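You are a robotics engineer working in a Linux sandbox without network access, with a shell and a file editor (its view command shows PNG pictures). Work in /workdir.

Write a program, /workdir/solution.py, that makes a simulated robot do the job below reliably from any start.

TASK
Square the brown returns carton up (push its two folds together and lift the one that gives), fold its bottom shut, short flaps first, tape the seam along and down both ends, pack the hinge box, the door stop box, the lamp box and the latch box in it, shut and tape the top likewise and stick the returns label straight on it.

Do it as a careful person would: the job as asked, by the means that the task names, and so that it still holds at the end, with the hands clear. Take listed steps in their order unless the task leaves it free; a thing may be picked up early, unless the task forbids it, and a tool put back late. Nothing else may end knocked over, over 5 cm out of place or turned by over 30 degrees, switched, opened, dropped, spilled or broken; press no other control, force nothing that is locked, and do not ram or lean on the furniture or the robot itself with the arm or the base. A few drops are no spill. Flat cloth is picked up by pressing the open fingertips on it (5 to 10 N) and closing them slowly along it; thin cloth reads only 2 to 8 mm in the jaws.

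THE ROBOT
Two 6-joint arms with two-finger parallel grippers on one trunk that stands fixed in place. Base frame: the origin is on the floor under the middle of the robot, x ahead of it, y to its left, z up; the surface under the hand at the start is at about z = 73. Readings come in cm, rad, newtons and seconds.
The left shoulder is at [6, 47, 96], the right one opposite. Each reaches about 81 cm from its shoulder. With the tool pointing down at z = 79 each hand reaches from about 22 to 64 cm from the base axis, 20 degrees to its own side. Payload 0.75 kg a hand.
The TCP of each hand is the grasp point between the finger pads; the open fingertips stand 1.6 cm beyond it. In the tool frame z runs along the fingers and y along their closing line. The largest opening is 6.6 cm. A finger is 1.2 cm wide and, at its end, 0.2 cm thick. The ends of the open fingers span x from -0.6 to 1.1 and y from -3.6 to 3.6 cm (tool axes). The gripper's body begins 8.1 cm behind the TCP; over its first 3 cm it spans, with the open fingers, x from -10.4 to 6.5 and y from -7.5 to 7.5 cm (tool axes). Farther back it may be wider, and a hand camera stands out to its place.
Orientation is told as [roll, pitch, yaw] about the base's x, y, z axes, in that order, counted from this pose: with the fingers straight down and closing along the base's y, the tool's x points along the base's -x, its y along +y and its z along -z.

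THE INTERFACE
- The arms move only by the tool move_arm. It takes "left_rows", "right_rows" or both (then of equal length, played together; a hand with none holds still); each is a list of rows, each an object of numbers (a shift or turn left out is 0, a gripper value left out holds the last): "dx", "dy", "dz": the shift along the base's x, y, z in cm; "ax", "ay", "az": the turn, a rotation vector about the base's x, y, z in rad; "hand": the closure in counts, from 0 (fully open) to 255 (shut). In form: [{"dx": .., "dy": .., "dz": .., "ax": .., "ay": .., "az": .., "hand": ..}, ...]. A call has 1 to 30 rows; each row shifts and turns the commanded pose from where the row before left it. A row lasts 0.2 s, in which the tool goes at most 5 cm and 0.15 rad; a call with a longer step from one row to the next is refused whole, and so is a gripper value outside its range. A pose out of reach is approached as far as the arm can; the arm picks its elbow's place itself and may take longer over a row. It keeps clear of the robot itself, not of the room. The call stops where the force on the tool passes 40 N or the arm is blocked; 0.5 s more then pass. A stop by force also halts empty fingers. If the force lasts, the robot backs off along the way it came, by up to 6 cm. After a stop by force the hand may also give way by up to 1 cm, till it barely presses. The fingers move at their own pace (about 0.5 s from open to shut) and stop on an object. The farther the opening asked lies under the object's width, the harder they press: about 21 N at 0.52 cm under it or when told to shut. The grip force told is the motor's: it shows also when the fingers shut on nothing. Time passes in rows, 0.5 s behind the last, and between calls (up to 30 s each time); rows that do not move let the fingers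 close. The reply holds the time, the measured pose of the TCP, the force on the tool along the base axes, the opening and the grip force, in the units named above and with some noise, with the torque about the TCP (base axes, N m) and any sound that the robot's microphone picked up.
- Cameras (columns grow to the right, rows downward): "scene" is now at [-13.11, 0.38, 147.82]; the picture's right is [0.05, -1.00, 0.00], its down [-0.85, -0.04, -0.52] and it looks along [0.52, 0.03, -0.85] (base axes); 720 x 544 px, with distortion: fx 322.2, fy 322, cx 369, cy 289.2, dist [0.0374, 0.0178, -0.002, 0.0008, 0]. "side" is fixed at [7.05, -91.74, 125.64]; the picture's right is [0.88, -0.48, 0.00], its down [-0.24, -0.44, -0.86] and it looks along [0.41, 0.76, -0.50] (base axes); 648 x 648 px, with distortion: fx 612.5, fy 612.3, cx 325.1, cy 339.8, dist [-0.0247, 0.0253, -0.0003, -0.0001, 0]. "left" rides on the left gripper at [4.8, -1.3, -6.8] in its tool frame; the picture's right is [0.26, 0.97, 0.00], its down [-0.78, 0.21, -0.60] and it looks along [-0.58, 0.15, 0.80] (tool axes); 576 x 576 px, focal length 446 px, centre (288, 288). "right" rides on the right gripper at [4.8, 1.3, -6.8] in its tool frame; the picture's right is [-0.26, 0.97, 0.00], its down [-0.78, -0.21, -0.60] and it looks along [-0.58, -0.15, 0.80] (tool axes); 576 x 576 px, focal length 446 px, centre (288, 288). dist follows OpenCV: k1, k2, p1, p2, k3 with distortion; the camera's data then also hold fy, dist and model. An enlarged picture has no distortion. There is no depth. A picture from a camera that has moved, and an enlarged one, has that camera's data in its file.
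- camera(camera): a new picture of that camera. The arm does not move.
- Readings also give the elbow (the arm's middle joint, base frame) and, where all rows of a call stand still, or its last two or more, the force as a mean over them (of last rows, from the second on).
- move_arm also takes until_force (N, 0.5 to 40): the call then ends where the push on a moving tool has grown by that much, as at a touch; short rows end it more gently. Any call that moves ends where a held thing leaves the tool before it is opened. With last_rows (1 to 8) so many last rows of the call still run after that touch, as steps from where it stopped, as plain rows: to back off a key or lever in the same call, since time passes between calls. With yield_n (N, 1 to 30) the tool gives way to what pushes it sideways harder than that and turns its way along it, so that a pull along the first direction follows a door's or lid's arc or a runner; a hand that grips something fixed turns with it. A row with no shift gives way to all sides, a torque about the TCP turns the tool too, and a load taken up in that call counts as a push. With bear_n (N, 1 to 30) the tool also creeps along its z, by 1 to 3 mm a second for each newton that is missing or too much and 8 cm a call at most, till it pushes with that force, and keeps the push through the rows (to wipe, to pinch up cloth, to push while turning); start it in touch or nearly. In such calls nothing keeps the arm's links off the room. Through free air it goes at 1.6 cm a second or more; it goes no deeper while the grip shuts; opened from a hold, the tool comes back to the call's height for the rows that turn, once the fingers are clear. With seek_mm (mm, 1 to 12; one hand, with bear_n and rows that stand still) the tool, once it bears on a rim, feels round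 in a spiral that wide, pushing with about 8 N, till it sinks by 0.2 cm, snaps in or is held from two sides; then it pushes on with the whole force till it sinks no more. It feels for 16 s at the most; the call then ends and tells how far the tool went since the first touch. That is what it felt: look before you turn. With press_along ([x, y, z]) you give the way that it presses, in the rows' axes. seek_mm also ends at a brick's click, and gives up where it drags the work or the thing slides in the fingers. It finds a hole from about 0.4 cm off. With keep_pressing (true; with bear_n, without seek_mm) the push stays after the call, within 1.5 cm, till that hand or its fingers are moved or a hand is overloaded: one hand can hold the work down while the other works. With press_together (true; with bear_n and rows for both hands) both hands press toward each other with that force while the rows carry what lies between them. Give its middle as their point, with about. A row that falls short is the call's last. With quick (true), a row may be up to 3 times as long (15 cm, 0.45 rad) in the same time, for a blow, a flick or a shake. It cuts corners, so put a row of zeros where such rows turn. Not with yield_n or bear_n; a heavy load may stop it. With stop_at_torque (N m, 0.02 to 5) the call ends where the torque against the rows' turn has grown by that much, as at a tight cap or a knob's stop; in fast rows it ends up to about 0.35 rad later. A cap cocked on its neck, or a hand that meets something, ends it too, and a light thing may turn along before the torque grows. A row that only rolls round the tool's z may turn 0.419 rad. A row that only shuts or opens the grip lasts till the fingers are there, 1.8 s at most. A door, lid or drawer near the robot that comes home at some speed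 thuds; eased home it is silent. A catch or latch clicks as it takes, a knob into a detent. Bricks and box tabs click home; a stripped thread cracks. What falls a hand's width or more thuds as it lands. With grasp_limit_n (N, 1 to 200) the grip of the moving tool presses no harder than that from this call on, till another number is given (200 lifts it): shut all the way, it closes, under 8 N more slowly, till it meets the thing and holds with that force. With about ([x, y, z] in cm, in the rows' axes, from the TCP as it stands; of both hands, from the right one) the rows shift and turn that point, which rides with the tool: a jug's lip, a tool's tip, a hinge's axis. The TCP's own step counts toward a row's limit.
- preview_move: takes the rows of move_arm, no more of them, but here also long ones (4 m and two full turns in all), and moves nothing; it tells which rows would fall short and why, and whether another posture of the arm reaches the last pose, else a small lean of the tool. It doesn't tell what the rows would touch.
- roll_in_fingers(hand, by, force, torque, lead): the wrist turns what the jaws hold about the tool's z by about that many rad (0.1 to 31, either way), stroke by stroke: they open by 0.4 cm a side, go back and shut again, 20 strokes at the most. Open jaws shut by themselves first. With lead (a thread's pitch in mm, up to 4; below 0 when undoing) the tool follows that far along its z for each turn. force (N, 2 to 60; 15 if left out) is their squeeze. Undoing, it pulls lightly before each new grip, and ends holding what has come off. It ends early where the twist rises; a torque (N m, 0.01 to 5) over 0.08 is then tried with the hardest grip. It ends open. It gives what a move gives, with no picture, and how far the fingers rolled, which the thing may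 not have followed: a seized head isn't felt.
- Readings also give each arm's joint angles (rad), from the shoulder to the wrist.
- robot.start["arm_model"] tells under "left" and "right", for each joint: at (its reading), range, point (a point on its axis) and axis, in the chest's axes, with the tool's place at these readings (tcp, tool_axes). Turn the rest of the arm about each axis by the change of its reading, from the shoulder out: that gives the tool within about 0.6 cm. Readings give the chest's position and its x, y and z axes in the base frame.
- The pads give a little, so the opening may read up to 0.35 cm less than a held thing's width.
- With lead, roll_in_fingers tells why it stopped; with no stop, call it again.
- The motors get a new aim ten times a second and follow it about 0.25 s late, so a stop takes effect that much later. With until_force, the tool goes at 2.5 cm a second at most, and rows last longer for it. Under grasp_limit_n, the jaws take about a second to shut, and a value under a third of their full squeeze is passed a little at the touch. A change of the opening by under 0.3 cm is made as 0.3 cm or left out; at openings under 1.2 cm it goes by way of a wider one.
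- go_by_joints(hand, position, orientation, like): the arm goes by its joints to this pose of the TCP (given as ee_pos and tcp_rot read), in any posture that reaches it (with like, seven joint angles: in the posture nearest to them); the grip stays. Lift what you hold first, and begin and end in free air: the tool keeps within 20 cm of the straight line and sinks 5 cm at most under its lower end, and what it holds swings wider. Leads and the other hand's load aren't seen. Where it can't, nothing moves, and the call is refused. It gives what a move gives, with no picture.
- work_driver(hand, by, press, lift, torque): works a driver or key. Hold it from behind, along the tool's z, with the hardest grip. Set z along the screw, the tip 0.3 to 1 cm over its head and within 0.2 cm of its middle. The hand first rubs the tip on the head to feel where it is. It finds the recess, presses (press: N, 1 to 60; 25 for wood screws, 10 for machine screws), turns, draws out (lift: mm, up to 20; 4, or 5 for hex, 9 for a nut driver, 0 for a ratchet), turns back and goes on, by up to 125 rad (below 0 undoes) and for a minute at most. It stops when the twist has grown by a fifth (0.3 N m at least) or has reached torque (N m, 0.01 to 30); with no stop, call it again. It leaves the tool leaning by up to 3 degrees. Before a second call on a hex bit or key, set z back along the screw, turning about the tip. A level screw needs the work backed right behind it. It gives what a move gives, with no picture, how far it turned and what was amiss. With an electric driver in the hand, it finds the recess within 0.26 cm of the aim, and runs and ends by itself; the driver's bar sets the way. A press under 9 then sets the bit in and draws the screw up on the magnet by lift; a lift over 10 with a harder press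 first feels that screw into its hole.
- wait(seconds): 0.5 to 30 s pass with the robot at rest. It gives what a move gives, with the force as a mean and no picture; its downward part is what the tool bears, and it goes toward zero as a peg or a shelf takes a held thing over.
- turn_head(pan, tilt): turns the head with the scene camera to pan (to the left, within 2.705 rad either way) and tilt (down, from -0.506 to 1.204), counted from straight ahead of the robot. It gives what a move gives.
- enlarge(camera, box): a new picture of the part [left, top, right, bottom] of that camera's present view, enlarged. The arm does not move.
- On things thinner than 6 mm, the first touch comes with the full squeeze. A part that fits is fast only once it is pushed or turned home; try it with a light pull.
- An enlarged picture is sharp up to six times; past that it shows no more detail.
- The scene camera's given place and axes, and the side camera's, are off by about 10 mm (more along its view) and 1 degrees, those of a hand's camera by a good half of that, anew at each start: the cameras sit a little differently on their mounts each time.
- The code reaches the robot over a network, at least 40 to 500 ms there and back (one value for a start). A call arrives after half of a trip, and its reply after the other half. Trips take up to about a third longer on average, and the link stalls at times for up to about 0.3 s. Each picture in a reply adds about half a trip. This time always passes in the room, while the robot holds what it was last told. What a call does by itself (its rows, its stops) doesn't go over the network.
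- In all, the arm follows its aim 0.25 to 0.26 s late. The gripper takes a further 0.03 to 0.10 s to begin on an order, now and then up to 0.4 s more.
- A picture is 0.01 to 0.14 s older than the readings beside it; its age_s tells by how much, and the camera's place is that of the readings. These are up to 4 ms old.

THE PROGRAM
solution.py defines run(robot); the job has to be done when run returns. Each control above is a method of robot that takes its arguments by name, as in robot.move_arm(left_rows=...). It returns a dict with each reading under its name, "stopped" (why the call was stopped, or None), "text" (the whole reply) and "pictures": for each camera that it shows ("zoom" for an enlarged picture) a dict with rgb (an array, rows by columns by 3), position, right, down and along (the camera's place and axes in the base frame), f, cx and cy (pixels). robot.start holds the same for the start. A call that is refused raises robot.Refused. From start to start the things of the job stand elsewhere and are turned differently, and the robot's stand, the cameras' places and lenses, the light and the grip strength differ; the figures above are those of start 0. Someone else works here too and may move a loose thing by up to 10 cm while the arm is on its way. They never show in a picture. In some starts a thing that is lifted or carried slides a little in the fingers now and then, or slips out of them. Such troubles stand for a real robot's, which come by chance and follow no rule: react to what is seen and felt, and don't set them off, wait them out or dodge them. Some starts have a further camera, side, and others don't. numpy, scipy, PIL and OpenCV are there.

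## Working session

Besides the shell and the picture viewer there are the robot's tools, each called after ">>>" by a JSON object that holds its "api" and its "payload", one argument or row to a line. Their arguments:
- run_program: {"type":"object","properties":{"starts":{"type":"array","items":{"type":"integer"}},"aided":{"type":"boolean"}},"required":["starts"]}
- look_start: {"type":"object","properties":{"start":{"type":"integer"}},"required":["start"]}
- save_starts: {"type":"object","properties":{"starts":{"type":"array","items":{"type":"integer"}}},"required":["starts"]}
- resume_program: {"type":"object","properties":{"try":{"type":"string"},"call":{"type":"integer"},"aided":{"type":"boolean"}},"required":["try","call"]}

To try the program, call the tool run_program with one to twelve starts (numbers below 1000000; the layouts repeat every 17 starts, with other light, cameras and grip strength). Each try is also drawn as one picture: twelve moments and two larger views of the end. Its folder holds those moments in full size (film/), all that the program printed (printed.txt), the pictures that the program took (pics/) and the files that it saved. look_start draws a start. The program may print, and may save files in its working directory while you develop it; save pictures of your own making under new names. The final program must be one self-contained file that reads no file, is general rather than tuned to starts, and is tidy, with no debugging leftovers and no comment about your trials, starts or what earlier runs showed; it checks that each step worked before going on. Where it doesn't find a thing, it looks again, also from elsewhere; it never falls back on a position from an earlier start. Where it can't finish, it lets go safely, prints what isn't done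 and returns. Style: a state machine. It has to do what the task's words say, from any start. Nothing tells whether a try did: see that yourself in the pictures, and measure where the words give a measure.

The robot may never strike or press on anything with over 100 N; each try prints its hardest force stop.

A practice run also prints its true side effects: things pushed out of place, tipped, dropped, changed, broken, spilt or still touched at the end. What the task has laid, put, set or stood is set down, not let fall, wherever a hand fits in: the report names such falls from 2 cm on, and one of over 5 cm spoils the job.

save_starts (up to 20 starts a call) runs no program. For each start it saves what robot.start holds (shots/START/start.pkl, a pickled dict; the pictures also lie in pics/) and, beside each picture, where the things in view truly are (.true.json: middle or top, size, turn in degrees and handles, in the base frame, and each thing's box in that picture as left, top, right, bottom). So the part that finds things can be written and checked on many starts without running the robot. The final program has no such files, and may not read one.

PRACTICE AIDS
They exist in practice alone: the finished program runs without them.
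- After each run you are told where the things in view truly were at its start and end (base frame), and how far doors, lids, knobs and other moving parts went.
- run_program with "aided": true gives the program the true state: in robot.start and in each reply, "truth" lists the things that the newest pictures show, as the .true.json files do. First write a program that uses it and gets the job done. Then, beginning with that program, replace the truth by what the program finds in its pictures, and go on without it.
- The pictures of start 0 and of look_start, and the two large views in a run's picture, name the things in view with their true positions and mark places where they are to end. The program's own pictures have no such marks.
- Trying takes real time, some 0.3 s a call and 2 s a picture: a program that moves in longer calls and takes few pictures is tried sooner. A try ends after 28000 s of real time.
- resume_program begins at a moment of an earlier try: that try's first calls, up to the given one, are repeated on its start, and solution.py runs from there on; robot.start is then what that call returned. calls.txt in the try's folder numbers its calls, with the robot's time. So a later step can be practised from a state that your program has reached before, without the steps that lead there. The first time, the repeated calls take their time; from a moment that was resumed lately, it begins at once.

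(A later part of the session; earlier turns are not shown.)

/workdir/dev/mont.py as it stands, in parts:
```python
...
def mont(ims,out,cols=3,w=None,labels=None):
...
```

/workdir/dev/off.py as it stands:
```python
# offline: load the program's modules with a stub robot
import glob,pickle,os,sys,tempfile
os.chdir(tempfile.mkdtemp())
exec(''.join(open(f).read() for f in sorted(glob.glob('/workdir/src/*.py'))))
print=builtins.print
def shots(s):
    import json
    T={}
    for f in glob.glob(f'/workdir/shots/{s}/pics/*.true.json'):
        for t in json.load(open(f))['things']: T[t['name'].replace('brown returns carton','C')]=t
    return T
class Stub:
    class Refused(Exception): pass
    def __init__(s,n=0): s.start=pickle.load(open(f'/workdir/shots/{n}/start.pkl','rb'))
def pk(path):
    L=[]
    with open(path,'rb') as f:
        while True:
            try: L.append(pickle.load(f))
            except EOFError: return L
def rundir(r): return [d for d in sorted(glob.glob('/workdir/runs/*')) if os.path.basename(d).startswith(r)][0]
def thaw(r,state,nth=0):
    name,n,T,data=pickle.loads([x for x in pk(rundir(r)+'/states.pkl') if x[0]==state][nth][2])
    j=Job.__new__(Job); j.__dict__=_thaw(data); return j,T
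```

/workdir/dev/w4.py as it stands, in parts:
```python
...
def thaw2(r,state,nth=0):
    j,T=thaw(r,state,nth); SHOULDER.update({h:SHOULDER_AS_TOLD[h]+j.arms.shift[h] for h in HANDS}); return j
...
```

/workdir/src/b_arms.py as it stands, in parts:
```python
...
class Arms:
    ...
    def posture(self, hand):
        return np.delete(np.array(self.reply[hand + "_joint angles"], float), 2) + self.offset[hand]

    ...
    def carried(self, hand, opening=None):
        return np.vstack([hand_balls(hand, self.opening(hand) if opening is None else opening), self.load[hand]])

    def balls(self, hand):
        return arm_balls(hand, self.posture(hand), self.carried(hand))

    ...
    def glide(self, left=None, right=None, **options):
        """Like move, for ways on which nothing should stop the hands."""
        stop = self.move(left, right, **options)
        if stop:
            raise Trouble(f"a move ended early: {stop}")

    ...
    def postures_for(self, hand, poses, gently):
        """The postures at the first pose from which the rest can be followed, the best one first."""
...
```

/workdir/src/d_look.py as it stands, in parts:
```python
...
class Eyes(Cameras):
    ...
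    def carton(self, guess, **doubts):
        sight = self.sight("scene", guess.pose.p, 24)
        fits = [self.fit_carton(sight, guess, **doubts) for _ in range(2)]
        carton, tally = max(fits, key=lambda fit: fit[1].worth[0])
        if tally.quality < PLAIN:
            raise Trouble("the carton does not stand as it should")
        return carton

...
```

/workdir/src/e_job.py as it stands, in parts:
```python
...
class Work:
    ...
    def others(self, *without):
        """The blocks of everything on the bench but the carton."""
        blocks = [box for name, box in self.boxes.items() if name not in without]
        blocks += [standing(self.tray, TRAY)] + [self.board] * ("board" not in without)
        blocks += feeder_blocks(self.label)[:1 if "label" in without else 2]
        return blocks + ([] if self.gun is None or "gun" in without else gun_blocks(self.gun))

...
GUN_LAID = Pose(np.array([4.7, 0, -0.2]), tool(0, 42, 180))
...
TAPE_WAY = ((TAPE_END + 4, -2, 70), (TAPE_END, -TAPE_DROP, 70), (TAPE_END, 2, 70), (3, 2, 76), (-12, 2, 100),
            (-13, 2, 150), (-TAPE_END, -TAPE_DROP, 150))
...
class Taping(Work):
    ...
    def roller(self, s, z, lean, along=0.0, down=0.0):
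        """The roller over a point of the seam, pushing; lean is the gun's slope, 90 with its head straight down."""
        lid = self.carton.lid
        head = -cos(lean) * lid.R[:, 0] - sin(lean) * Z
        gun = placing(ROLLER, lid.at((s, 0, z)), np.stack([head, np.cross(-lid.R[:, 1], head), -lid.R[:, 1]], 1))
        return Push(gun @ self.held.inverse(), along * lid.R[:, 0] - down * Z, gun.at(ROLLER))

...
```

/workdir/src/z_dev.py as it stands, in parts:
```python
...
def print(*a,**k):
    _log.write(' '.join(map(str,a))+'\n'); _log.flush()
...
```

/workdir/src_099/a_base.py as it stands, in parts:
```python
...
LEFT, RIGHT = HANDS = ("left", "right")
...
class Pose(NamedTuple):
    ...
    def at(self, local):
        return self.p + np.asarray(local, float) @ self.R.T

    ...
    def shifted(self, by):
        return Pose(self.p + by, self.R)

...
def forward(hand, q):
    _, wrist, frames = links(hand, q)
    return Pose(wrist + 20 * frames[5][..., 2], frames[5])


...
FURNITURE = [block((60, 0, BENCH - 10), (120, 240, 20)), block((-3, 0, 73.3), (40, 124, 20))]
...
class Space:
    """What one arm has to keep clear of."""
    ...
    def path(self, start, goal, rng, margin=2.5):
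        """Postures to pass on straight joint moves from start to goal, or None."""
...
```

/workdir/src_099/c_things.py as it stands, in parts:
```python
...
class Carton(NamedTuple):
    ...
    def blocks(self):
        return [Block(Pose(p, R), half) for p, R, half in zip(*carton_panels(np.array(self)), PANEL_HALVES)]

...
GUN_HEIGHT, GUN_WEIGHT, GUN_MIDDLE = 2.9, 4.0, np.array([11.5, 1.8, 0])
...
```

```bash
cd /workdir && cat > dev/fp.py <<'EOF'
# fp.py cols width RUN:n,n,a-b ... -> v/a.png   (pictures by their own numbers)
import sys,glob,os
sys.path.insert(0,'/workdir'); from mont import mont
ims=[];lab=[]
for a in sys.argv[3:]:
    r,ns=a.split(':'); d=sorted(glob.glob(f'/workdir/runs/{r}'))[0]
    P={int(os.path.basename(f).split('_')[0]):f for f in glob.glob(d+'/pics/*.png')}
    for n in ns.split(','):
        k=sorted(m for m in P if int(n.split('-')[0])<=m<=int(n.split('-')[1])) if '-' in n else [min(P,key=lambda m:abs(m-int(n)))]
        for m in k: ims.append(P[m]); lab.append(f'{r[-7:]} {m}')
mont(ims,'/workdir/v/a.png',int(sys.argv[1]),int(sys.argv[2]),lab)
EOF
cat > dev/cl.sh <<'EOF'
#!/bin/bash
# cl.sh RUN from to : calls in short
awk -v a=$2 -v b=$3 '$1>=a&&$1<=b{print $1,$2,$4}' /workdir/runs/$1/calls.txt | awk '{if($3!=p){if(p!="")printf "%s%s:%s(%d) ",a,(a==b?"":"-"b),substr(p,1,2),t; a=$1;t=$2}; b=$1;p=$3} END{print a"-"b":"p}'
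EOF
chmod +x dev/cl.sh; ls runs/113_start38/pics | grep png | cut -d_ -f1 | tr '\n' ' ' | cut -c1-700; echo; dev/cl.sh 113_start38 230 400; ls runs/113_start38/film; ls runs/113_start50/pics | grep png | tail -3
```

```text
000 000 000 000 007 008 009 010 011 012 013 014 015 019 023 028 031 035 039 047 052 057 062 067 071 073 074 075 077 078 079 080 082 083 084 086 087 088 090 091 098 114 123 149 150 151 152 153 154 155 156 157 159 160 168 192 193 194 195 196 197 198 199 200 201 202 206 213 221 242 243 244 245 246 247 249 250 251 252 253 260 283 290 294 301 303 316 328 334 339 345 351 360 364 368 376 380 387 400 407 424 426 432 436 440 445 446 450 459 460 463 470 472 477 479 480 488 489 493 496 498 500 518 519 520 521 524 525 526 529 530 531 534 535 538 539 540 541 544 545 546 547 548 549 550 551 552 553 556 557 558 561 562 563 566 567 570 571 574 575 578 579 582 583 586 587 588 589 592 593 594 595 596 597 598 

230-239:mo(363) 240-243:go(386) 244:en(392) 245:mo(394) 246:go(397) 247-248:mo(400) 249:go(404) 250:en(405) 251:mo(407) 252-253:go(409) 254:en(411) 255-259:mo(414) 260:en(427) 261:mo(430) 262:en(430) 263-266:mo(434) 267-268:go(440) 269-272:mo(443) 273:wa(456) 274:en(456) 275-278:mo(458) 279:go(463) 280-283:mo(465) 284:wa(477) 285:en(478) 286:mo(480) 287-290:go(482) 291:en(489) 292:mo(491) 293-294:go(493) 295:en(495) 296-300:mo(498) 301:en(510) 302-303:go(513) 304:mo(516) 305-306:go(518) 307:en(520) 308-313:mo(523) 314:wa(533) 315:en(534) 316:mo(536) 317-318:go(538) 319:en(540) 320:mo(543) 321-322:go(545) 323:en(547) 324-329:mo(550) 330:en(563) 331:mo(565) 332-333:go(567) 334:en(569) 335-340:mo(571) 341:en(577) 342:mo(580) 343:go(582) 344-350:mo(583) 351-352:go(596) 353:en(598) 354-359:mo(601) 360:en(610) 361-374:mo(612) 375:go(632) 376:en(632) 377:mo(635) 378:en(636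) 379-380:go(639) 381:mo(642) 382:go(644) 383:en(645) 384-385:mo(648) 386:go(652) 387:en(652) 388:mo(654) 389-390:go(656) 391:en(659) 392-395:mo(661) 396-397:en(666) 398:mo(669) 399-400:go_by_joints
00_0s.png
01_822s.png
02_954s.png
03_1063s.png
04_1133s.png
05_1174s.png
06_1222s.png
07_1248s.png
08_1276s.png
09_1307s.png
10_1321s.png
11_1338s.png
791_zoom.png
793_zoom.png
795_zoom.png
```

```bash
cd /workdir && dev/cl.sh 113_start38 399 480; python3 dev/fp.py 4 320 113_start38:498,500,518,519,520,521,524,525
```

```text
399-400:go(671) 401:en(674) 402-408:mo(675) 409-410:en(695) 411-412:mo(697) 413:en(699) 414-419:mo(700) 420-421:en(714) 422-425:mo(717) 426:en(723) 427:mo(726) 428-429:en(726) 430-431:mo(730) 432-433:go(733) 434-436:mo(737) 437-438:en(741) 439-441:mo(743) 442:en(748) 443:mo(752) 444:en(753) 445:mo(757) 446:en(757) 447:mo(761) 448:en(761) 449-457:mo(764) 458-460:go(788) 461-462:mo(798) 463-464:go(804) 465-468:en(806) 469:tu(813) 470:wa(814) 471:ca(815) 472-473:en(815) 474:tu(819) 475:wa(821) 476:ca(821) 477-478:en(822) 479:tu(825) 480-480:wait
```

View /workdir/v/a.png

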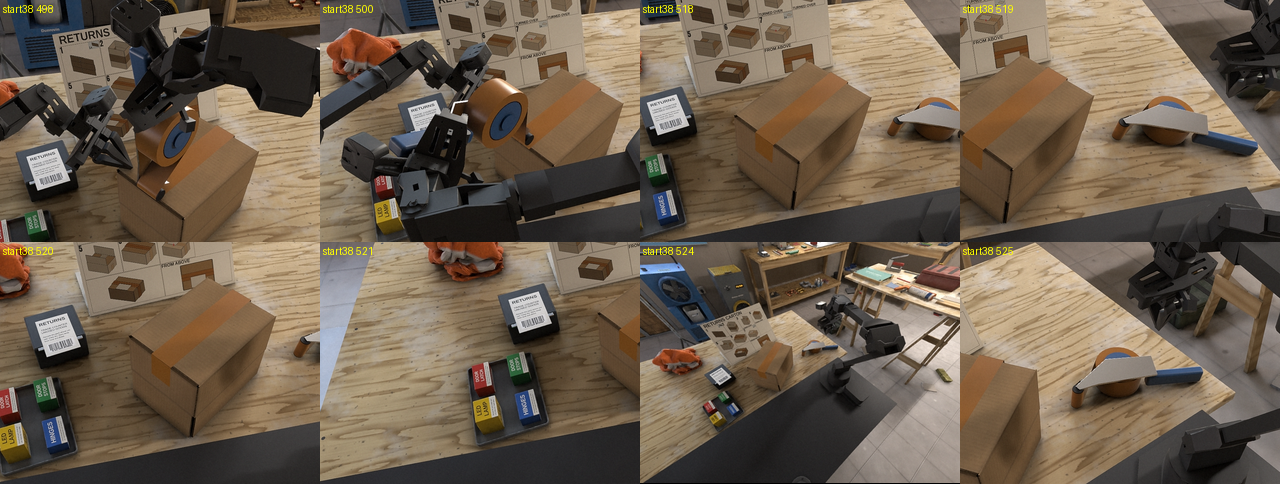

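```bash
cd /workdir && grep -n "^\(return_gun\|fetch_gun\|tape_[a-z_]*\|stow\|hand_over\|stand_up\|set_upright\|lay_on_side\|lay_label\|recover\): .*\(left the tool\|slipped\|does not sit\|out of reach\)" runs/{08,09,10}*/log.txt | cut -c1-150 | sed 's/a move ended early: //; s/the held thing left the tool.*/LEFT/' | tail -50; grep -h "held (" runs/104_start{12,19}/log.txt | cut -c1-30,60-220 | tail -42
```

```text
runs/088_start11/log.txt:28:stand_up: out of reach
runs/088_start11/log.txt:82:stand_up: out of reach
runs/088_start6/log.txt:120:recover: stopped in row 7 (right hand): LEFT
runs/092_start11/log.txt:15:stand_up: stopped in row 4 (right hand): LEFT
runs/096_start12/log.txt:145:fetch_gun: stopped in row 9 (right hand): LEFT
runs/096_start12/log.txt:170:return_gun: stopped in row 19 (right hand): LEFT
runs/104_start17/log.txt:231:return_gun: stopped in row 27 (right hand): LEFT
runs/104_start30/log.txt:125:fetch_gun: stopped in row 12 (right hand): LEFT
runs/104_start30/log.txt:145:fetch_gun: stopped in row 8 (right hand): LEFT
    see n=593  blue tape gun (.2 q0.70 a94/142 err roller (-0.1 -0.0 0.1)(0.4 -0.0 -0.5) held (4.5 -0.0 -0.6)(-0.1 3.6 0.9)
    see n=599  blue tape gun (.0 q0.67 a93/141 err roller (-0.0 -0.1 0.2)(0.2 -0.3 -0.0) held (4.4 0.1 -0.6)(0.0 3.4 -0.4)
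    see n=601  blue tape gun (.1 q0.70 a88/140 err roller (-0.0 0.1 0.2)(-0.3 -0.3 0.5) held (4.4 0.1 -0.6)(-0.0 3.5 -0.0)
    see n=611  blue tape gun (.1 q0.72 a90/141 err roller (-0.0 -0.0 0.2)(-0.5 0.0 0.3) held (4.4 0.1 -0.7)(-0.0 3.7 0.3)
    see n=614  blue tape gun (.1 q0.72 a93/140 err roller (-0.1 -0.0 0.3)(-1.0 -0.3 0.5) held (4.5 0.1 -0.7)(-0.3 3.4 -0.7)
    see n=616  blue tape gun (.0 q0.63 a84/138 err roller (-0.1 -0.0 0.2)(0.1 -0.1 0.4) held (4.5 0.1 -0.7)(-0.4 3.5 -0.5)
    see n=618  blue tape gun (.1 q0.66 a68/134 err roller (0.0 0.1 0.2)(1.0 -0.3 1.1) held (4.4 0.1 -0.7)(-0.1 3.6 -0.1)
    see n=620  blue tape gun ( q0.69 a84/144 err roller (-0.0 -0.0 0.2)(0.3 -0.9 0.7) held (4.3 -0.0 -0.4)(0.3 2.9 -0.2)
    see n=634  blue tape gun (q0.67 a61/142 err roller (-0.2 0.1 0.3)(-1.3 -0.4 0.6) held (4.4 0.1 -0.8)(-0.8 3.7 -0.7)
    see n=1094  blue tape gun .5 q0.55 a94/137 err roller (0.1 0.3 -0.0)(0.8 0.3 0.6) held (4.4 0.0 -0.1)(0.1 7.1 0.3)
    see n=1096  blue tape gun 0.1 q0.65 a90/134 err roller (-0.0 0.1 -0.0)(1.1 0.3 0.3) held (4.4 0.0 -0.2)(0.3 6.9 0.1)
    see n=1103  blue tape gun 0.1 q0.60 a89/137 err roller (-0.1 -0.0 0.1)(0.6 -0.0 -0.1) held (4.4 0.1 -0.2)(0.1 6.7 0.8)
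    see n=1109  blue tape gun 0.1 q0.67 a83/136 err roller (-0.1 -0.1 0.2)(0.6 -0.0 -0.2) held (4.4 0.1 -0.2)(0.2 6.7 -0.7)
    see n=1111  blue tape gun 0.0 q0.61 a85/138 err roller (-0.0 -0.1 0.2)(-0.4 -0.0 0.0) held (4.3 0.1 -0.2)(0.2 6.7 -0.6)
    see n=1121  blue tape gun 0.1 q0.65 a87/137 err roller (0.0 0.0 0.1)(-0.5 0.2 0.4) held (4.3 0.1 -0.2)(-0.0 6.9 -0.3)
    see n=1125  blue tape gun 0.1 q0.68 a88/132 err roller (0.0 0.2 0.0)(0.0 0.3 0.8) held (4.3 0.1 -0.2)(-0.1 7.0 -0.4)
    see n=1127  blue tape gun 0.0 q0.59 a74/129 err roller (0.0 0.2 0.2)(-1.6 -0.0 1.0) held (4.3 0.1 -0.2)(-0.3 7.0 -0.4)
    see n=1129  blue tape gun 0.0 q0.62 a54/124 err roller (0.1 0.1 0.2)(0.5 -0.2 0.8) held (4.3 0.1 -0.2)(-0.1 6.8 -0.6)
    see n=1131  blue tape gun 2 q0.66 a76/142 err roller (0.1 0.1 0.1)(0.1 0.0 0.9) held (4.3 -0.0 -0.0)(0.2 6.7 -0.6)
    see n=1144  blue tape gun  q0.65 a57/138 err roller (-0.3 0.2 0.1)(1.3 -0.2 0.5) held (4.4 0.0 -0.4)(-1.0 6.9 -0.7)
    see n=266  blue tape gun (.3 q0.70 a93/137 err roller (-0.1 0.1 -0.1)(-0.2 0.1 0.1) held (4.5 0.0 -0.3)(0.1 4.4 -0.1)
    see n=268  blue tape gun (.1 q0.63 a93/138 err roller (-0.1 0.2 -0.1)(-0.2 0.1 0.5) held (4.5 -0.0 -0.4)(0.3 4.3 0.1)
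    see n=275  blue tape gun (.1 q0.66 a92/140 err roller (-0.2 -0.0 -0.1)(1.2 0.2 -0.4) held (4.5 0.0 -0.4)(0.4 4.1 1.3)
    see n=279  blue tape gun (.1 q0.67 a90/141 err roller (-0.1 0.2 0.2)(-1.8 -0.0 0.7) held (4.5 0.1 -0.4)(0.2 3.7 -0.5)
    see n=281  blue tape gun (.0 q0.60 a84/140 err roller (0.0 0.3 0.1)(-0.4 -0.0 0.9) held (4.5 0.1 -0.4)(0.2 3.7 -0.6)
    see n=291  blue tape gun (.1 q0.60 a86/140 err roller (-0.1 0.1 0.1)(-0.5 0.1 0.2) held (4.6 0.1 -0.4)(0.1 3.5 -1.0)
    see n=294  blue tape gun (.1 q0.61 a91/141 err roller (-0.0 0.0 0.0)(-0.0 -0.0 0.2) held (4.6 0.1 -0.4)(-0.1 3.5 -1.5)
    see n=296  blue tape gun (.1 q0.63 a76/135 err roller (0.0 0.2 0.2)(-2.0 0.1 0.7) held (4.6 0.1 -0.4)(-0.2 3.7 -1.2)
    see n=298  blue tape gun (.1 q0.67 a56/130 err roller (0.2 0.1 0.2)(-1.3 -0.1 0.9) held (4.6 0.1 -0.3)(-0.0 3.4 -1.0)
    see n=300  blue tape gun ( q0.70 a73/146 err roller (0.2 0.1 -0.0)(0.2 -0.1 1.3) held (4.5 0.0 -0.2)(0.0 3.2 -1.5)
    see n=314  blue tape gun (q0.70 a56/141 err roller (0.1 0.1 0.2)(0.4 -0.5 1.0) held (4.5 0.1 -0.6)(-0.5 4.5 -0.6)
    see n=663  blue tape gun (.4 q0.64 a93/129 err roller (-0.2 0.1 0.0)(-0.8 -0.1 0.2) held (4.5 0.0 -0.5)(0.3 3.5 -0.2)
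    see n=665  blue tape gun (.1 q0.68 a92/135 err roller (-0.1 0.3 -0.1)(0.9 0.1 0.5) held (4.5 0.0 -0.6)(0.3 3.2 0.0)
    see n=672  blue tape gun (.2 q0.73 a91/134 err roller (-0.1 0.3 0.0)(-0.7 0.1 0.6) held (4.4 0.1 -0.5)(0.4 3.4 1.3)
    see n=677  blue tape gun (.1 q0.68 a92/135 err roller (-0.1 0.2 -0.2)(1.3 0.3 0.5) held (4.4 0.1 -0.5)(0.5 3.3 -0.7)
    see n=679  blue tape gun (.0 q0.60 a91/138 err roller (-0.0 0.2 -0.1)(-0.2 0.3 0.5) held (4.5 0.1 -0.6)(0.3 3.3 -0.7)
    see n=689  blue tape gun (.1 q0.66 a88/137 err roller (-0.2 0.1 0.1)(-0.1 -0.1 0.3) held (4.5 0.1 -0.6)(0.2 3.0 -1.5)
    see n=692  blue tape gun (.1 q0.72 a86/133 err roller (-0.1 0.1 0.2)(-2.4 0.0 0.3) held (4.6 0.1 -0.6)(-0.0 3.1 -1.9)
    see n=694  blue tape gun (.1 q0.55 a71/130 err roller (-0.1 0.1 0.1)(-0.7 -0.1 0.1) held (4.6 0.1 -0.6)(0.0 2.9 -1.9)
    see n=696  blue tape gun (.0 q0.59 a41/123 err roller (0.1 0.3 0.2)(-0.1 -0.0 1.0) held (4.6 0.0 -0.6)(0.0 3.0 -1.7)
    see n=698  blue tape gun ( q0.68 a74/140 err roller (0.2 -0.0 0.1)(0.3 -0.3 0.7) held (4.5 -0.0 -0.4)(0.2 2.6 -1.2)
    see n=710  blue tape gun (q0.71 a57/142 err roller (0.1 0.1 0.3)(-0.9 -0.4 0.9) held (4.5 0.0 -0.7)(-0.4 3.6 -0.7)
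```

```bash
cd /workdir && sed -n 1,100p src/d_gsolid.py
```

```text
class Prism(NamedTuple):
    """A convex part of a thing: its colour, its outline from above (anticlockwise), and its lower and upper end."""
    colour: str
    rim: np.ndarray
    low: float
    high: float

    def planes(self):
        sides = np.roll(self.rim, -1, 0) - self.rim
        normals = np.vstack([unit(np.c_[sides[:, 1], -sides[:, 0], 0 * sides[:, 0]]), Z, -Z])
        return normals, np.r_[(normals[:-2, :2] * self.rim).sum(1), self.high, -self.low]

    def distances(self, eye, rays):
        """How far each ray goes till it meets the part."""
        normals, offsets = self.planes()
        slope = rays @ normals.T + 1e-9
        reach = (offsets - normals @ eye) / slope
        enter, leave = np.where(slope < 0, reach, -np.inf).max(-1), np.where(slope > 0, reach, np.inf).min(-1)
        return np.where(enter < leave, enter, np.inf)

    def lines(self, eye):
        """The starts and ends of both rims' pieces, and of the upright edges of its outline as the eye sees it."""
        normals, offsets = self.planes()
        facing = (normals @ eye > offsets)[:-2]
        low, high = (np.c_[self.rim, np.full(len(self.rim), z)] for z in (self.low, self.high))
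        upright = facing != np.roll(facing, 1)
        lower = facing & (self.high - self.low > 0.5)
        return (np.vstack([high, low[lower], low[upright]]),
                np.vstack([np.roll(high, -1, 0), np.roll(low, -1, 0)[lower], high[upright]]))


def slab(colour, xs, ys, zs):
    return Prism(colour, np.mean([xs, ys], 1) + CORNERS * np.ptp([xs, ys], axis=1) / 2, *zs)


def cuboid(colour, size, ahead=0.0, foot=0.0):
    return slab(colour, (ahead - size[0] / 2, ahead + size[0] / 2), (-size[1] / 2, size[1] / 2), (foot, foot + size[2]))


def drum(colour, middle, radius, zs):
    return Prism(colour, middle[:2] + radius * heading(np.arange(0, 360, 15 if radius > 2 else 30))[:, :2], *zs)


def appearance(parts, eye, spacing):
    """What an eye sees of a thing, in the thing's frame: dashes along its edges, and evenly spread spots by colour."""
    starts, ends = (np.vstack(points) for points in zip(*(part.lines(eye) for part in parts)))
    counts = np.ceil(norm(ends - starts) / spacing).astype(int)
    steps = np.repeat((ends - starts) / counts[:, None], counts, 0)
    points = np.repeat(starts, counts, 0) + np.concatenate([np.arange(n) + 0.5 for n in counts])[:, None] * steps
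    seen = np.min([part.distances(eye, unit(points - eye)) for part in parts], 0) > norm(points - eye) - 0.3
    screen = Pose(eye, axes(points.mean(0) - eye, Y))
    local, depth = screen.local(points), norm(points.mean(0) - eye)
    flat = local[:, :2] * depth / local[:, 2:]
    grid = np.meshgrid(*(np.arange(low + spacing / 2, high, spacing) for low, high in zip(flat.min(0), flat.max(0))), depth)
    rays = unit(np.stack(grid, -1).reshape(-1, 3) @ screen.R.T)
    distances = np.array([part.distances(eye, rays) for part in parts])
    met = np.isfinite(distances.min(0))
    colours = np.array([part.colour for part in parts])[distances.argmin(0)[met]]
    spots = eye + rays[met] * distances.min(0)[met, None]
    return points[seen], steps[seen], {colour: spots[colours == colour] for colour in sorted(set(colours))}


class Solid(NamedTuple):
    """A rigid thing's parts, the colours that may lie on it or before it, and how finely it is sampled."""
    parts: list
    tolerated: tuple
    spacing: float

    @property
    def corners(self):
        return np.array([(*point, z) for part in self.parts for point in part.rim for z in (part.low, part.high)])


def box_solid(name, size):
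    """A box; one that is not tipped over has a white band along one side of its top."""
    band = slab("white", (-size[0] / 2, size[0] / 2), (-size[1] / 2, -0.22 * size[1]), (size[2], size[2] + 0.02))
    parts = [cuboid(BOX_COLOURS[name], size)] + [band] * (size == BOXES[name])
    return Solid(parts, ("grey", "shadow", *BOX_COLOURS.values()), 0.5)


GUN_SOLID = Solid([drum("orange", ROLL, ROLL_RADIUS, (-2.4, 2.4)), drum("blue", ROLL, 3.65, (2.4, 2.45)),
                   drum("grey", ROLLER, ROLLER_RADIUS, (2.4, 2.6)), drum("orange", ROLLER, ROLLER_RADIUS, (-2.4, 2.4)),
                   slab("blue", (-5.7, 7.1), (-0.8, 0.8), (-1.7, 1.55))], ("white", "sheen", "dim"), 0.7)
LABEL_SOLID = Solid([cuboid("white", (*LABEL, 0.05), 0, -0.05)], ("grey",), 0.6)
FEEDER_SOLID = Solid(LABEL_SOLID.parts + [cuboid("dark", FEEDER, LABEL_AHEAD, -0.05 - FEEDER[2])], ("grey", "blue"), 0.7)
TRAY_SOLID = Solid([cuboid("grey", TRAY)], tuple(BOX_COLOURS.values()), 1.0)
FLAT_SOLID = Solid([cuboid("brown", (LONG + WIDE, WALL[0] + 2 * FLAP, 2 * CARD))], (), 1.3)
HEAP_SOLID = Solid([cuboid("brown", (LONG, WIDE, 14))], ("orange", "white"), 1.5)


class SolidFit(Fit):
    def __init__(self, sight, solid, rng):
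        (self.parts, tolerated, self.spacing), self.votes = solid, {}
        shades = {part.colour: sight.shades[part.colour] for part in self.parts}
        super().__init__(sight, sum(shades.values()) > 0.5, sight.hidden, rng)
        for colour, shade in shades.items():
            sure = ~sight.hidden * np.clip(1 - sum(sight.shades[c] for c in tolerated if c not in shades), shade, 1)
            self.votes[colour] = {sigma: blur(np.dstack([(2 * shade - 1) * sure, sure]), sigma) for sigma in SIGMAS}
```

```bash
cd /workdir && for a in 104_start17:231 104_start30:125 104_start30:145 096_start12:170; do r=${a%:*}; n=${a#*:}; echo "#### $a"; sed -n "$((n-7)),$((n+7))p" runs/$r/log.txt | sed 's/blue tape gun//; s/err roller.*held/held/' | cut -c1-150; done; echo; for d in runs/104_start*; do echo -n "$(basename $d) "; grep "held (" $d/log.txt | sed 's/.*held (//; s/)(/ /; s/)//' | awk '{printf "%s/%s/%.0f ",$1,$3,$5}' | awk '{for(i=1;i<=NF;i+=5)printf "%s ",$i; print ""}'; done
```

```text
#### 104_start17:231
    see n=716   (31.4 -12.5 108.4) -61 moved 0.0 q0.56 a47/123 held (4.3 0.1 -0.5)(-0.5 3.3 -0.5)
    see n=718   (22.2 3.5 100.7) -60 moved 0.2 q0.66 a71/140 held (4.2 -0.0 -0.4)(-0.6 3.3 -0.2)
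   ! 720 1180.4 ['heard: rip']
   ! 721 1183.1 ['heard: rip, snap, rip']
   ! 722 1189.9 ['heard: snap']
== return_gun n=726 t=1199.0
   ! 727 1205.7 ['heard: thud', 'stopped in row 27 (right hand): the held thing left the tool; the commanded pose is now the measured one']
return_gun: a move ended early: stopped in row 27 (right hand): the held thing left the tool; the commanded pose is now the measured one
== recover n=727 t=1205.7
    carton n=730 (37.8,-23.4) yaw -60 roll 0 th 89.2 N90 F91 L90 R93  q0.80 
    see n=734 scene  (48.4 -74.2 75.9) 74 moved 0.0 q0.60 a118/147 err roller (-0.2 -0.2 0.0)(0.0 -0.0 0.6)
    see n=735  spares tray (35.2 11.7 73.0) -87 moved 0.5 q0.66 a259/259 
    see n=736 scene returns label (50.4 1.4 80.5) 28 moved 0.2 q0.54 a170/177 err (0.0 -0.1 -0.7)
    see n=737  returns label (50.6 1.5 80.5) 29 moved 0.2 q0.93 a62/66 err (0.2 -0.0 -0.4)
    see n=738 scene  (48.4 -74.2 75.9) 74 moved 0.0 q0.62 a119/147 err roller (-0.3 -0.2 0.0)(-0.0 -0.0 0.5)
#### 104_start30:125
    carton n=372 (39.3,-23.5) yaw -54 roll 0 th 89.3 N87 F89 L97 R101  q0.69 
== check_long_flaps n=376 t=564.8
    carton n=377 (39.3,-23.5) yaw -54 roll 0 th 89.3 N86 F88 L97 R101  q0.68 
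== fetch_gun n=377 t=564.8
    see n=378 scene  (36.4 -57.4 75.9) 10 moved 0.0 q0.70 a116/153 
    see n=382 scene  (36.4 -57.5 75.9) 10 moved 0.0 q0.69 a110/153 err roller (0.1 -0.2 0.0)(-0.0 -0.0 0.2)
   ! 386 577.8 ['stopped in row 12 (right hand): the held thing left the tool; the commanded pose is now the measured one']
fetch_gun: a move ended early: stopped in row 12 (right hand): the held thing left the tool; the commanded pose is now the measured one
== recover n=386 t=577.8
    carton n=393 (39.3,-23.5) yaw -54 roll 0 th 89.3 N87 F89 L97 R101  q0.75 
    see n=397 scene  (35.0 -59.1 75.9) 10 moved 0.0 q0.70 a121/152 err roller (0.1 -0.2 -0.0)(0.0 0.0 -0.1)
    see n=398 scene hinge box (43.9 16.1 73.4) 91 moved 0.0 q0.84 a29/34 err (-0.0 -0.1 0.5)
    see n=399 scene door stop box (43.8 26.3 73.4) 91 moved 0.0 q0.87 a36/37 err (0.0 -0.1 0.5)
    see n=400 scene lamp box (36.1 16.1 73.4) 91 moved 0.0 q0.84 a36/38 err (0.0 -0.1 0.8)
    see n=401 scene latch box (35.8 26.2 73.4) 90 moved 0.0 q0.84 a33/35 err (0.0 -0.2 0.4)
#### 104_start30:145
    carton n=409 (39.2,-23.5) yaw -54 roll 0 th 89.3 N86 F91 L97 R101  q0.73 
== check_long_flaps n=413 t=617.5
    carton n=414 (39.3,-23.5) yaw -54 roll 0 th 89.4 N85 F90 L97 R101  q0.72 
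== fetch_gun n=414 t=617.5
    see n=415 scene  (35.0 -59.1 75.9) 9 moved 0.0 q0.69 a121/152 
    see n=419 scene  (35.0 -59.1 75.9) 10 moved 0.0 q0.69 a116/152 err roller (0.1 -0.2 -0.0)(0.0 0.0 0.1)
   ! 424 634.5 ['stopped in row 8 (right hand): the held thing left the tool; the commanded pose is now the measured one']
fetch_gun: a move ended early: stopped in row 8 (right hand): the held thing left the tool; the commanded pose is now the measured one
== recover n=424 t=634.5
    carton n=430 (39.2,-23.5) yaw -54 roll 0 th 89.2 N85 F91 L97 R101  q0.75 
    see n=434 scene  (33.3 -67.6 75.9) 35 moved 0.0 q0.76 a140/155 err roller (0.1 -0.2 0.0)(-0.0 -0.0 0.2)
    see n=435 scene hinge box (43.9 16.1 73.4) 91 moved 0.0 q0.85 a29/34 err (-0.0 -0.1 0.6)
    see n=436 scene door stop box (43.8 26.3 73.4) 91 moved 0.0 q0.87 a36/37 err (0.0 -0.1 0.5)
    see n=437 scene lamp box (36.1 16.1 73.4) 91 moved 0.0 q0.84 a36/38 err (0.0 -0.1 0.8)
    see n=438 scene latch box (35.8 26.3 73.4) 90 moved 0.0 q0.84 a33/35 err (0.0 -0.1 0.4)
#### 096_start12:170
   ! 669 970.2 ['heard: rip, rip']
   ! 671 973.5 ['heard: rip']
   ! 673 976.7 ['heard: rip']
   ! 681 989.2 ['heard: rip']
   ! 683 998.5 ['heard: snap']
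== return_gun n=687 t=1006.3
   ! 688 1011.9 ['heard: thud', 'stopped in row 19 (right hand): the held thing left the tool; the commanded pose is now the measured one']
return_gun: a move ended early: stopped in row 19 (right hand): the held thing left the tool; the commanded pose is now the measured one
== recover n=688 t=1011.9
    carton n=699 (37.1,-20.8) yaw -48 roll -0 th 91.8 N90 F90 L90 R90 | 1 1 -1 1 up 0.1
== hold_long_flaps n=699 t=1013.6
    carton n=700 (37.1,-20.8) yaw -48 roll -0 th 91.8 N90 F90 L90 R90 | 1 1 -1 1 up 0.1
    carton n=704 (37.1,-20.8) yaw -48 roll -0 th 91.8 N90 F90 L90 R90 | 1 1 -1 1 up 0.1
== check_long_flaps n=708 t=1027.2
    carton n=709 (37.1,-20.8) yaw -48 roll -0 th 91.8 N90 F90 L90 R90 | 1 2 -1 1 up 0.1

104_start12 4.5/-0.7/3 4.3/-0.9/3 4.5/-0.4/-5 4.4/-0.3/-6 4.4/-0.8/2 4.5/-0.8/2 4.5/-0.6/4 4.5/-0.7/4 4.4/-0.2/7 4.3/-0.2/7 
104_start17 4.6/-0.3/-13 4.5/-0.3/-13 4.4/-0.7/-8 4.1/-0.6/3 4.2/-0.4/3 
104_start19 4.5/-0.3/4 4.6/-0.4/4 4.5/-0.6/4 4.5/-0.6/3 4.5/-0.4/3 
104_start20 4.4/-0.7/4 4.5/-0.8/4 4.3/-0.7/4 4.3/-0.6/3 4.5/-0.6/4 4.4/-0.7/4 4.4/-0.8/3 4.4/-0.7/4 4.4/-0.7/4 4.6/-0.7/4 4.5/-0.8/4 4.4/-0.6/3 4.4/-0.7/4 4.3/-0.7/3 
104_start21 4.6/-1.1/3 4.7/-1.2/3 4.5/-0.4/1 4.4/-1.1/2 4.4/-1.1/2 
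104_start22 4.8/-0.7/3 4.7/-0.8/3 4.9/-0.8/2 4.7/-0.5/-0 4.6/-0.7/3 4.6/-0.7/2 
104_start24 4.3/-0.4/6 4.4/-0.4/5 4.0/0.2/9 4.4/-0.7/4 4.5/-0.7/2 
104_start26 104_start27 4.6/-0.9/3 4.5/-1.0/2 4.3/-0.8/2 4.3/-1.0/2 4.3/-0.8/2 
104_start28 4.8/-0.7/-9 4.7/-0.7/-10 4.7/-0.6/-7 4.6/-0.7/-7 4.5/-0.4/-8 4.6/-0.7/-11 4.6/-0.7/-13 
104_start30 4.6/-0.6/4 4.7/-0.6/2 4.5/-0.7/3 4.5/-0.5/4 4.3/-0.5/4 4.8/-0.6/4 4.7/-0.6/3 4.6/-0.7/3 4.7/-0.6/3 4.7/-0.4/3 4.6/-0.4/4 4.8/-0.4/3 
104_start33 4.8/-0.6/4 4.7/-1.1/3 
```

```bash
cd /workdir && cat dev/w4.py; cat > dev/g1.py <<'EOF'
__name__='x'; exec(open('/workdir/dev/w4.py').read())
np.set_printoptions(precision=2,suppress=True,linewidth=200)
for r,st_,n in (('104_start17','return_gun',1),('104_start19','return_gun',0),('104_start19','return_gun',1),('104_start30','return_gun',0),('104_start12','return_gun',1)):
    j=thaw2(r,st_,n); a=j.arms
    laid=j.gun_home@GUN_LAID
    q=a.posture(RIGHT); goals=a.postures_for(RIGHT,[laid.shifted(14*Z),laid],True)
    print(r,n,'q',q,'goals',goals,'home',j.gun_home.p)
    space=Space(RIGHT,a.carried(RIGHT),FURNITURE+j.others()+j.carton.blocks(),a.balls(LEFT))
    path=space.path(q,goals[0],a.rng)
    for s,e in zip([q]+path,path):
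        for f in np.linspace(0,1,6):
            x=s+f*(e-s); g=forward(RIGHT,x)@j.held; print('   ',x,'gun',g.at(GUN_MIDDLE).round(0),'x',g.R[:,0],'z',g.R[:,2])
    print('  tape start',a.postures_for(RIGHT,[j.roller(*s).pose for s in TAPE_WAY],True))
EOF
python3 dev/g1.py
```

```text
exec(open('/workdir/dev/off.py').read())
def thaw2(r,state,nth=0):
    j,T=thaw(r,state,nth); SHOULDER.update({h:SHOULDER_AS_TOLD[h]+j.arms.shift[h] for h in HANDS}); return j
def shot(r,n): return [s for s in pk(rundir(r)+'/shots.pkl') if s['n']==n][0]
if __name__=='__main__':
  for r,n,k in (('099_start0',890,1),('099_start8',1019,-5)):
    j=thaw2(r,'tape_left_end',-1); a=j.arms; a.reply=shot(r,n)['reply']; c=j.carton
    print(r,'steady',c.lid.local(a.pose(LEFT).at(1.6*Z)),a.posture(LEFT),a.force(LEFT))
    q=nearest_posture(LEFT,raised(LEFT,a.pose(LEFT),6,a.posture(LEFT)),a.posture(LEFT)); print(' risen',c.lid.local(forward(LEFT,q).at(1.6*Z)),q)
    J=[x for x in pk(rundir(r)+'/states.pkl') if x[0]=='recover']; 
    for i,x in enumerate(J):
        if x[1]>n: break
    j2=thaw2(r,'recover',i); b=j2.arms
    for h in HANDS: print(' after',h,b.pose(h).p,c.lid.local(b.pose(h).at(1.6*Z)),b.posture(h),b.force(h))
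    print(' park',inverse(LEFT,PARK[LEFT]))
104_start17 1 q [ 0.33 -0.26  1.71  0.21  1.05 -0.21] goals [array([-0.88,  0.13,  2.17,  1.02,  0.81,  1.25]), array([-0.88,  0.13,  2.17, -2.12, -0.81, -1.9 ])] home [ 34.97 -69.26  75.9 ]
    [ 0.33 -0.26  1.71  0.21  1.05 -0.21] gun [ 43. -32. 107.] x [-0.04  0.07 -1.  ] z [-0.86 -0.51 -0.  ]
    [ 0.08 -0.18  1.8   0.37  1.    0.08] gun [ 44. -36. 101.] x [-0.18  0.4  -0.9 ] z [-0.98 -0.07  0.16]
    [-0.16 -0.11  1.89  0.53  0.95  0.37] gun [ 46. -41.  97.] x [-0.07  0.71 -0.7 ] z [-0.85  0.33  0.41]
    [-0.4  -0.03  1.99  0.7   0.91  0.66] gun [ 47. -47.  94.] x [ 0.27  0.85 -0.46] z [-0.5   0.53  0.69]
    [-0.64  0.05  2.08  0.86  0.86  0.95] gun [ 48. -55.  92.] x [ 0.67  0.7  -0.26] z [-0.1   0.42  0.9 ]
    [-0.88  0.13  2.17  1.02  0.81  1.25] gun [ 46. -64.  89.] x [ 0.95  0.28 -0.16] z [0.15 0.06 0.99]
  tape start [array([-0.27,  0.16,  1.79,  0.81,  1.04, -1.04])]
104_start19 0 q [ 0.41 -0.19  1.38  0.11  1.28 -0.07] goals [array([-0.42, -0.13,  2.51,  1.28,  0.38,  1.45]), array([-0.42, -0.13,  2.51, -1.86, -0.38, -1.69])] home [ 34.78 -55.65  75.9 ]
    [ 0.41 -0.19  1.38  0.11  1.28 -0.07] gun [ 42. -30. 115.] x [-0.04  0.08 -1.  ] z [-0.87 -0.48 -0.01]
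    [ 0.31 -0.19  1.5   0.24  1.19  0.06] gun [ 42. -30. 111.] x [-0.13  0.27 -0.96] z [-0.94 -0.33  0.04]
    [ 0.21 -0.19  1.62  0.38  1.1   0.19] gun [ 43. -31. 108.] x [-0.17  0.46 -0.87] z [-0.98 -0.15  0.11]
    [ 0.11 -0.19  1.74  0.51  1.01  0.32] gun [ 44. -31. 106.] x [-0.14  0.65 -0.74] z [-0.97  0.04  0.22]
    [ 0.01 -0.18  1.87  0.64  0.91  0.45] gun [ 45. -33. 104.] x [-0.04  0.81 -0.59] z [-0.91  0.22  0.36]
    [-0.09 -0.18  1.99  0.77  0.82  0.58] gun [ 46. -35. 102.] x [ 0.14  0.89 -0.43] z [-0.78  0.36  0.51]
    [-0.09 -0.18  1.99  0.77  0.82  0.58] gun [ 46. -35. 102.] x [ 0.14  0.89 -0.43] z [-0.78  0.36  0.51]
    [-0.15 -0.17  2.09  0.87  0.73  0.76] gun [ 47. -37. 100.] x [ 0.34  0.9  -0.29] z [-0.59  0.44  0.67]
    [-0.22 -0.16  2.2   0.97  0.64  0.93] gun [ 48. -40.  98.] x [ 0.56  0.81 -0.18] z [-0.38  0.44  0.81]
    [-0.29 -0.15  2.3   1.08  0.55  1.1 ] gun [ 49. -44.  95.] x [ 0.76  0.63 -0.12] z [-0.16  0.36  0.92]
    [-0.36 -0.14  2.4   1.18  0.46  1.28] gun [ 48. -48.  92.] x [ 0.91  0.39 -0.11] z [0.03 0.21 0.98]
    [-0.42 -0.13  2.51  1.28  0.38  1.45] gun [ 46. -53.  89.] x [ 0.98  0.1  -0.16] z [0.16 0.02 0.99]
  tape start [array([-0.23,  0.05,  1.66,  0.72,  1.16, -0.83])]
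104_start19 1 q [ 0.38 -0.17  1.64  0.23  1.01 -0.25] goals [array([-0.42, -0.13,  2.51,  1.28,  0.38,  1.45]), array([-0.42, -0.13,  2.51, -1.86, -0.38, -1.69])] home [ 34.78 -55.65  75.9 ]
    [ 0.38 -0.17  1.64  0.23  1.01 -0.25] gun [ 44. -29. 107.] x [-0.05  0.07 -1.  ] z [-0.83 -0.56 -0.  ]
    [ 0.22 -0.16  1.81  0.44  0.89  0.09] gun [ 44. -30. 102.] x [-0.17  0.47 -0.87] z [-0.98 -0.15  0.11]
    [ 0.06 -0.15  1.99  0.65  0.76  0.43] gun [ 45. -32.  99.] x [-0.03  0.8  -0.61] z [-0.89  0.25  0.38]
    [-0.1  -0.15  2.16  0.86  0.63  0.77] gun [ 47. -36.  96.] x [ 0.34  0.88 -0.32] z [-0.56  0.47  0.69]
    [-0.26 -0.14  2.33  1.07  0.5   1.11] gun [ 48. -43.  93.] x [ 0.76  0.63 -0.15] z [-0.13  0.37  0.92]
    [-0.42 -0.13  2.51  1.28  0.38  1.45] gun [ 46. -52.  89.] x [ 0.98  0.11 -0.15] z [0.15 0.02 0.99]
  tape start [array([-0.17,  0.26,  1.67,  0.81,  1.02, -1.02])]
104_start30 0 q [ 0.31 -0.16  1.36  0.26  1.26 -0.27] goals [array([-0.49, -0.09,  2.47,  1.27,  0.44,  1.39]), array([-0.49, -0.09,  2.47, -1.87, -0.44, -1.75])] home [ 36.2  -57.08  75.9 ]
    [ 0.31 -0.16  1.36  0.26  1.26 -0.27] gun [ 45. -31. 116.] x [-0.04  0.07 -1.  ] z [-0.82 -0.57 -0.01]
    [ 0.15 -0.15  1.58  0.46  1.09  0.06] gun [ 46. -31. 109.] x [-0.19  0.46 -0.87] z [-0.97 -0.21  0.11]
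    [-0.01 -0.13  1.8   0.66  0.93  0.39] gun [ 47. -33. 105.] x [-0.09  0.81 -0.59] z [-0.92  0.17  0.36]
    [-0.17 -0.12  2.03  0.86  0.77  0.73] gun [ 49. -37. 100.] x [ 0.28  0.92 -0.28] z [-0.62  0.39  0.68]
    [-0.33 -0.1   2.25  1.07  0.6   1.06] gun [ 50. -44.  96.] x [ 0.73  0.68 -0.09] z [-0.2   0.34  0.92]
    [-0.49 -0.09  2.47  1.27  0.44  1.39] gun [ 47. -54.  89.] x [ 0.98  0.14 -0.12] z [0.11 0.02 0.99]
  tape start [array([-0.24,  0.19,  1.51,  0.77,  1.21, -0.91])]
104_start12 1 q [ 0.35 -0.22  1.64  0.18  1.12 -0.18] goals [array([-0.81,  0.05,  2.29,  1.14,  0.61,  1.35]), array([-0.81,  0.05,  2.29, -2.  , -0.61, -1.8 ])] home [ 33.92 -67.34  75.9 ]
    [ 0.35 -0.22  1.64  0.18  1.12 -0.18] gun [ 43. -31. 107.] x [-0.04  0.08 -1.  ] z [-0.87 -0.5  -0.01]
    [ 0.22 -0.19  1.7   0.25  1.07 -0.03] gun [ 44. -34. 105.] x [-0.1   0.23 -0.97] z [-0.96 -0.26  0.04]
    [ 0.09 -0.17  1.77  0.32  1.02  0.13] gun [ 45. -36. 102.] x [-0.11  0.39 -0.91] z [-0.99 -0.01  0.12]
    [-0.04 -0.15  1.83  0.39  0.97  0.29] gun [ 45. -39. 100.] x [-0.06  0.54 -0.84] z [-0.95  0.24  0.22]
    [-0.16 -0.13  1.89  0.46  0.92  0.44] gun [ 46. -43.  98.] x [ 0.05  0.66 -0.75] z [-0.82  0.45  0.34]
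    [-0.29 -0.11  1.96  0.53  0.87  0.6 ] gun [ 46. -46.  96.] x [ 0.21  0.73 -0.65] z [-0.64  0.6   0.48]
    [-0.29 -0.11  1.96  0.53  0.87  0.6 ] gun [ 46. -46.  96.] x [ 0.21  0.73 -0.65] z [-0.64  0.6   0.48]
    [-0.39 -0.08  2.02  0.65  0.81  0.75] gun [ 47. -48.  95.] x [ 0.39  0.76 -0.52] z [-0.43  0.65  0.63]
    [-0.5  -0.04  2.09  0.78  0.76  0.9 ] gun [ 48. -52.  93.] x [ 0.6   0.7  -0.39] z [-0.2   0.6   0.77]
    [-0.6  -0.01  2.15  0.9   0.71  1.05] gun [ 48. -55.  92.] x [ 0.78  0.55 -0.29] z [0.   0.47 0.88]
    [-0.71  0.02  2.22  1.02  0.66  1.2 ] gun [ 47. -60.  90.] x [ 0.91  0.33 -0.23] z [0.15 0.26 0.95]
    [-0.81  0.05  2.29  1.14  0.61  1.35] gun [ 46. -65.  88.] x [ 0.97  0.06 -0.22] z [0.22 0.01 0.98]
  tape start [array([-0.25,  0.19,  1.73,  0.75,  1.07, -0.98])]
```

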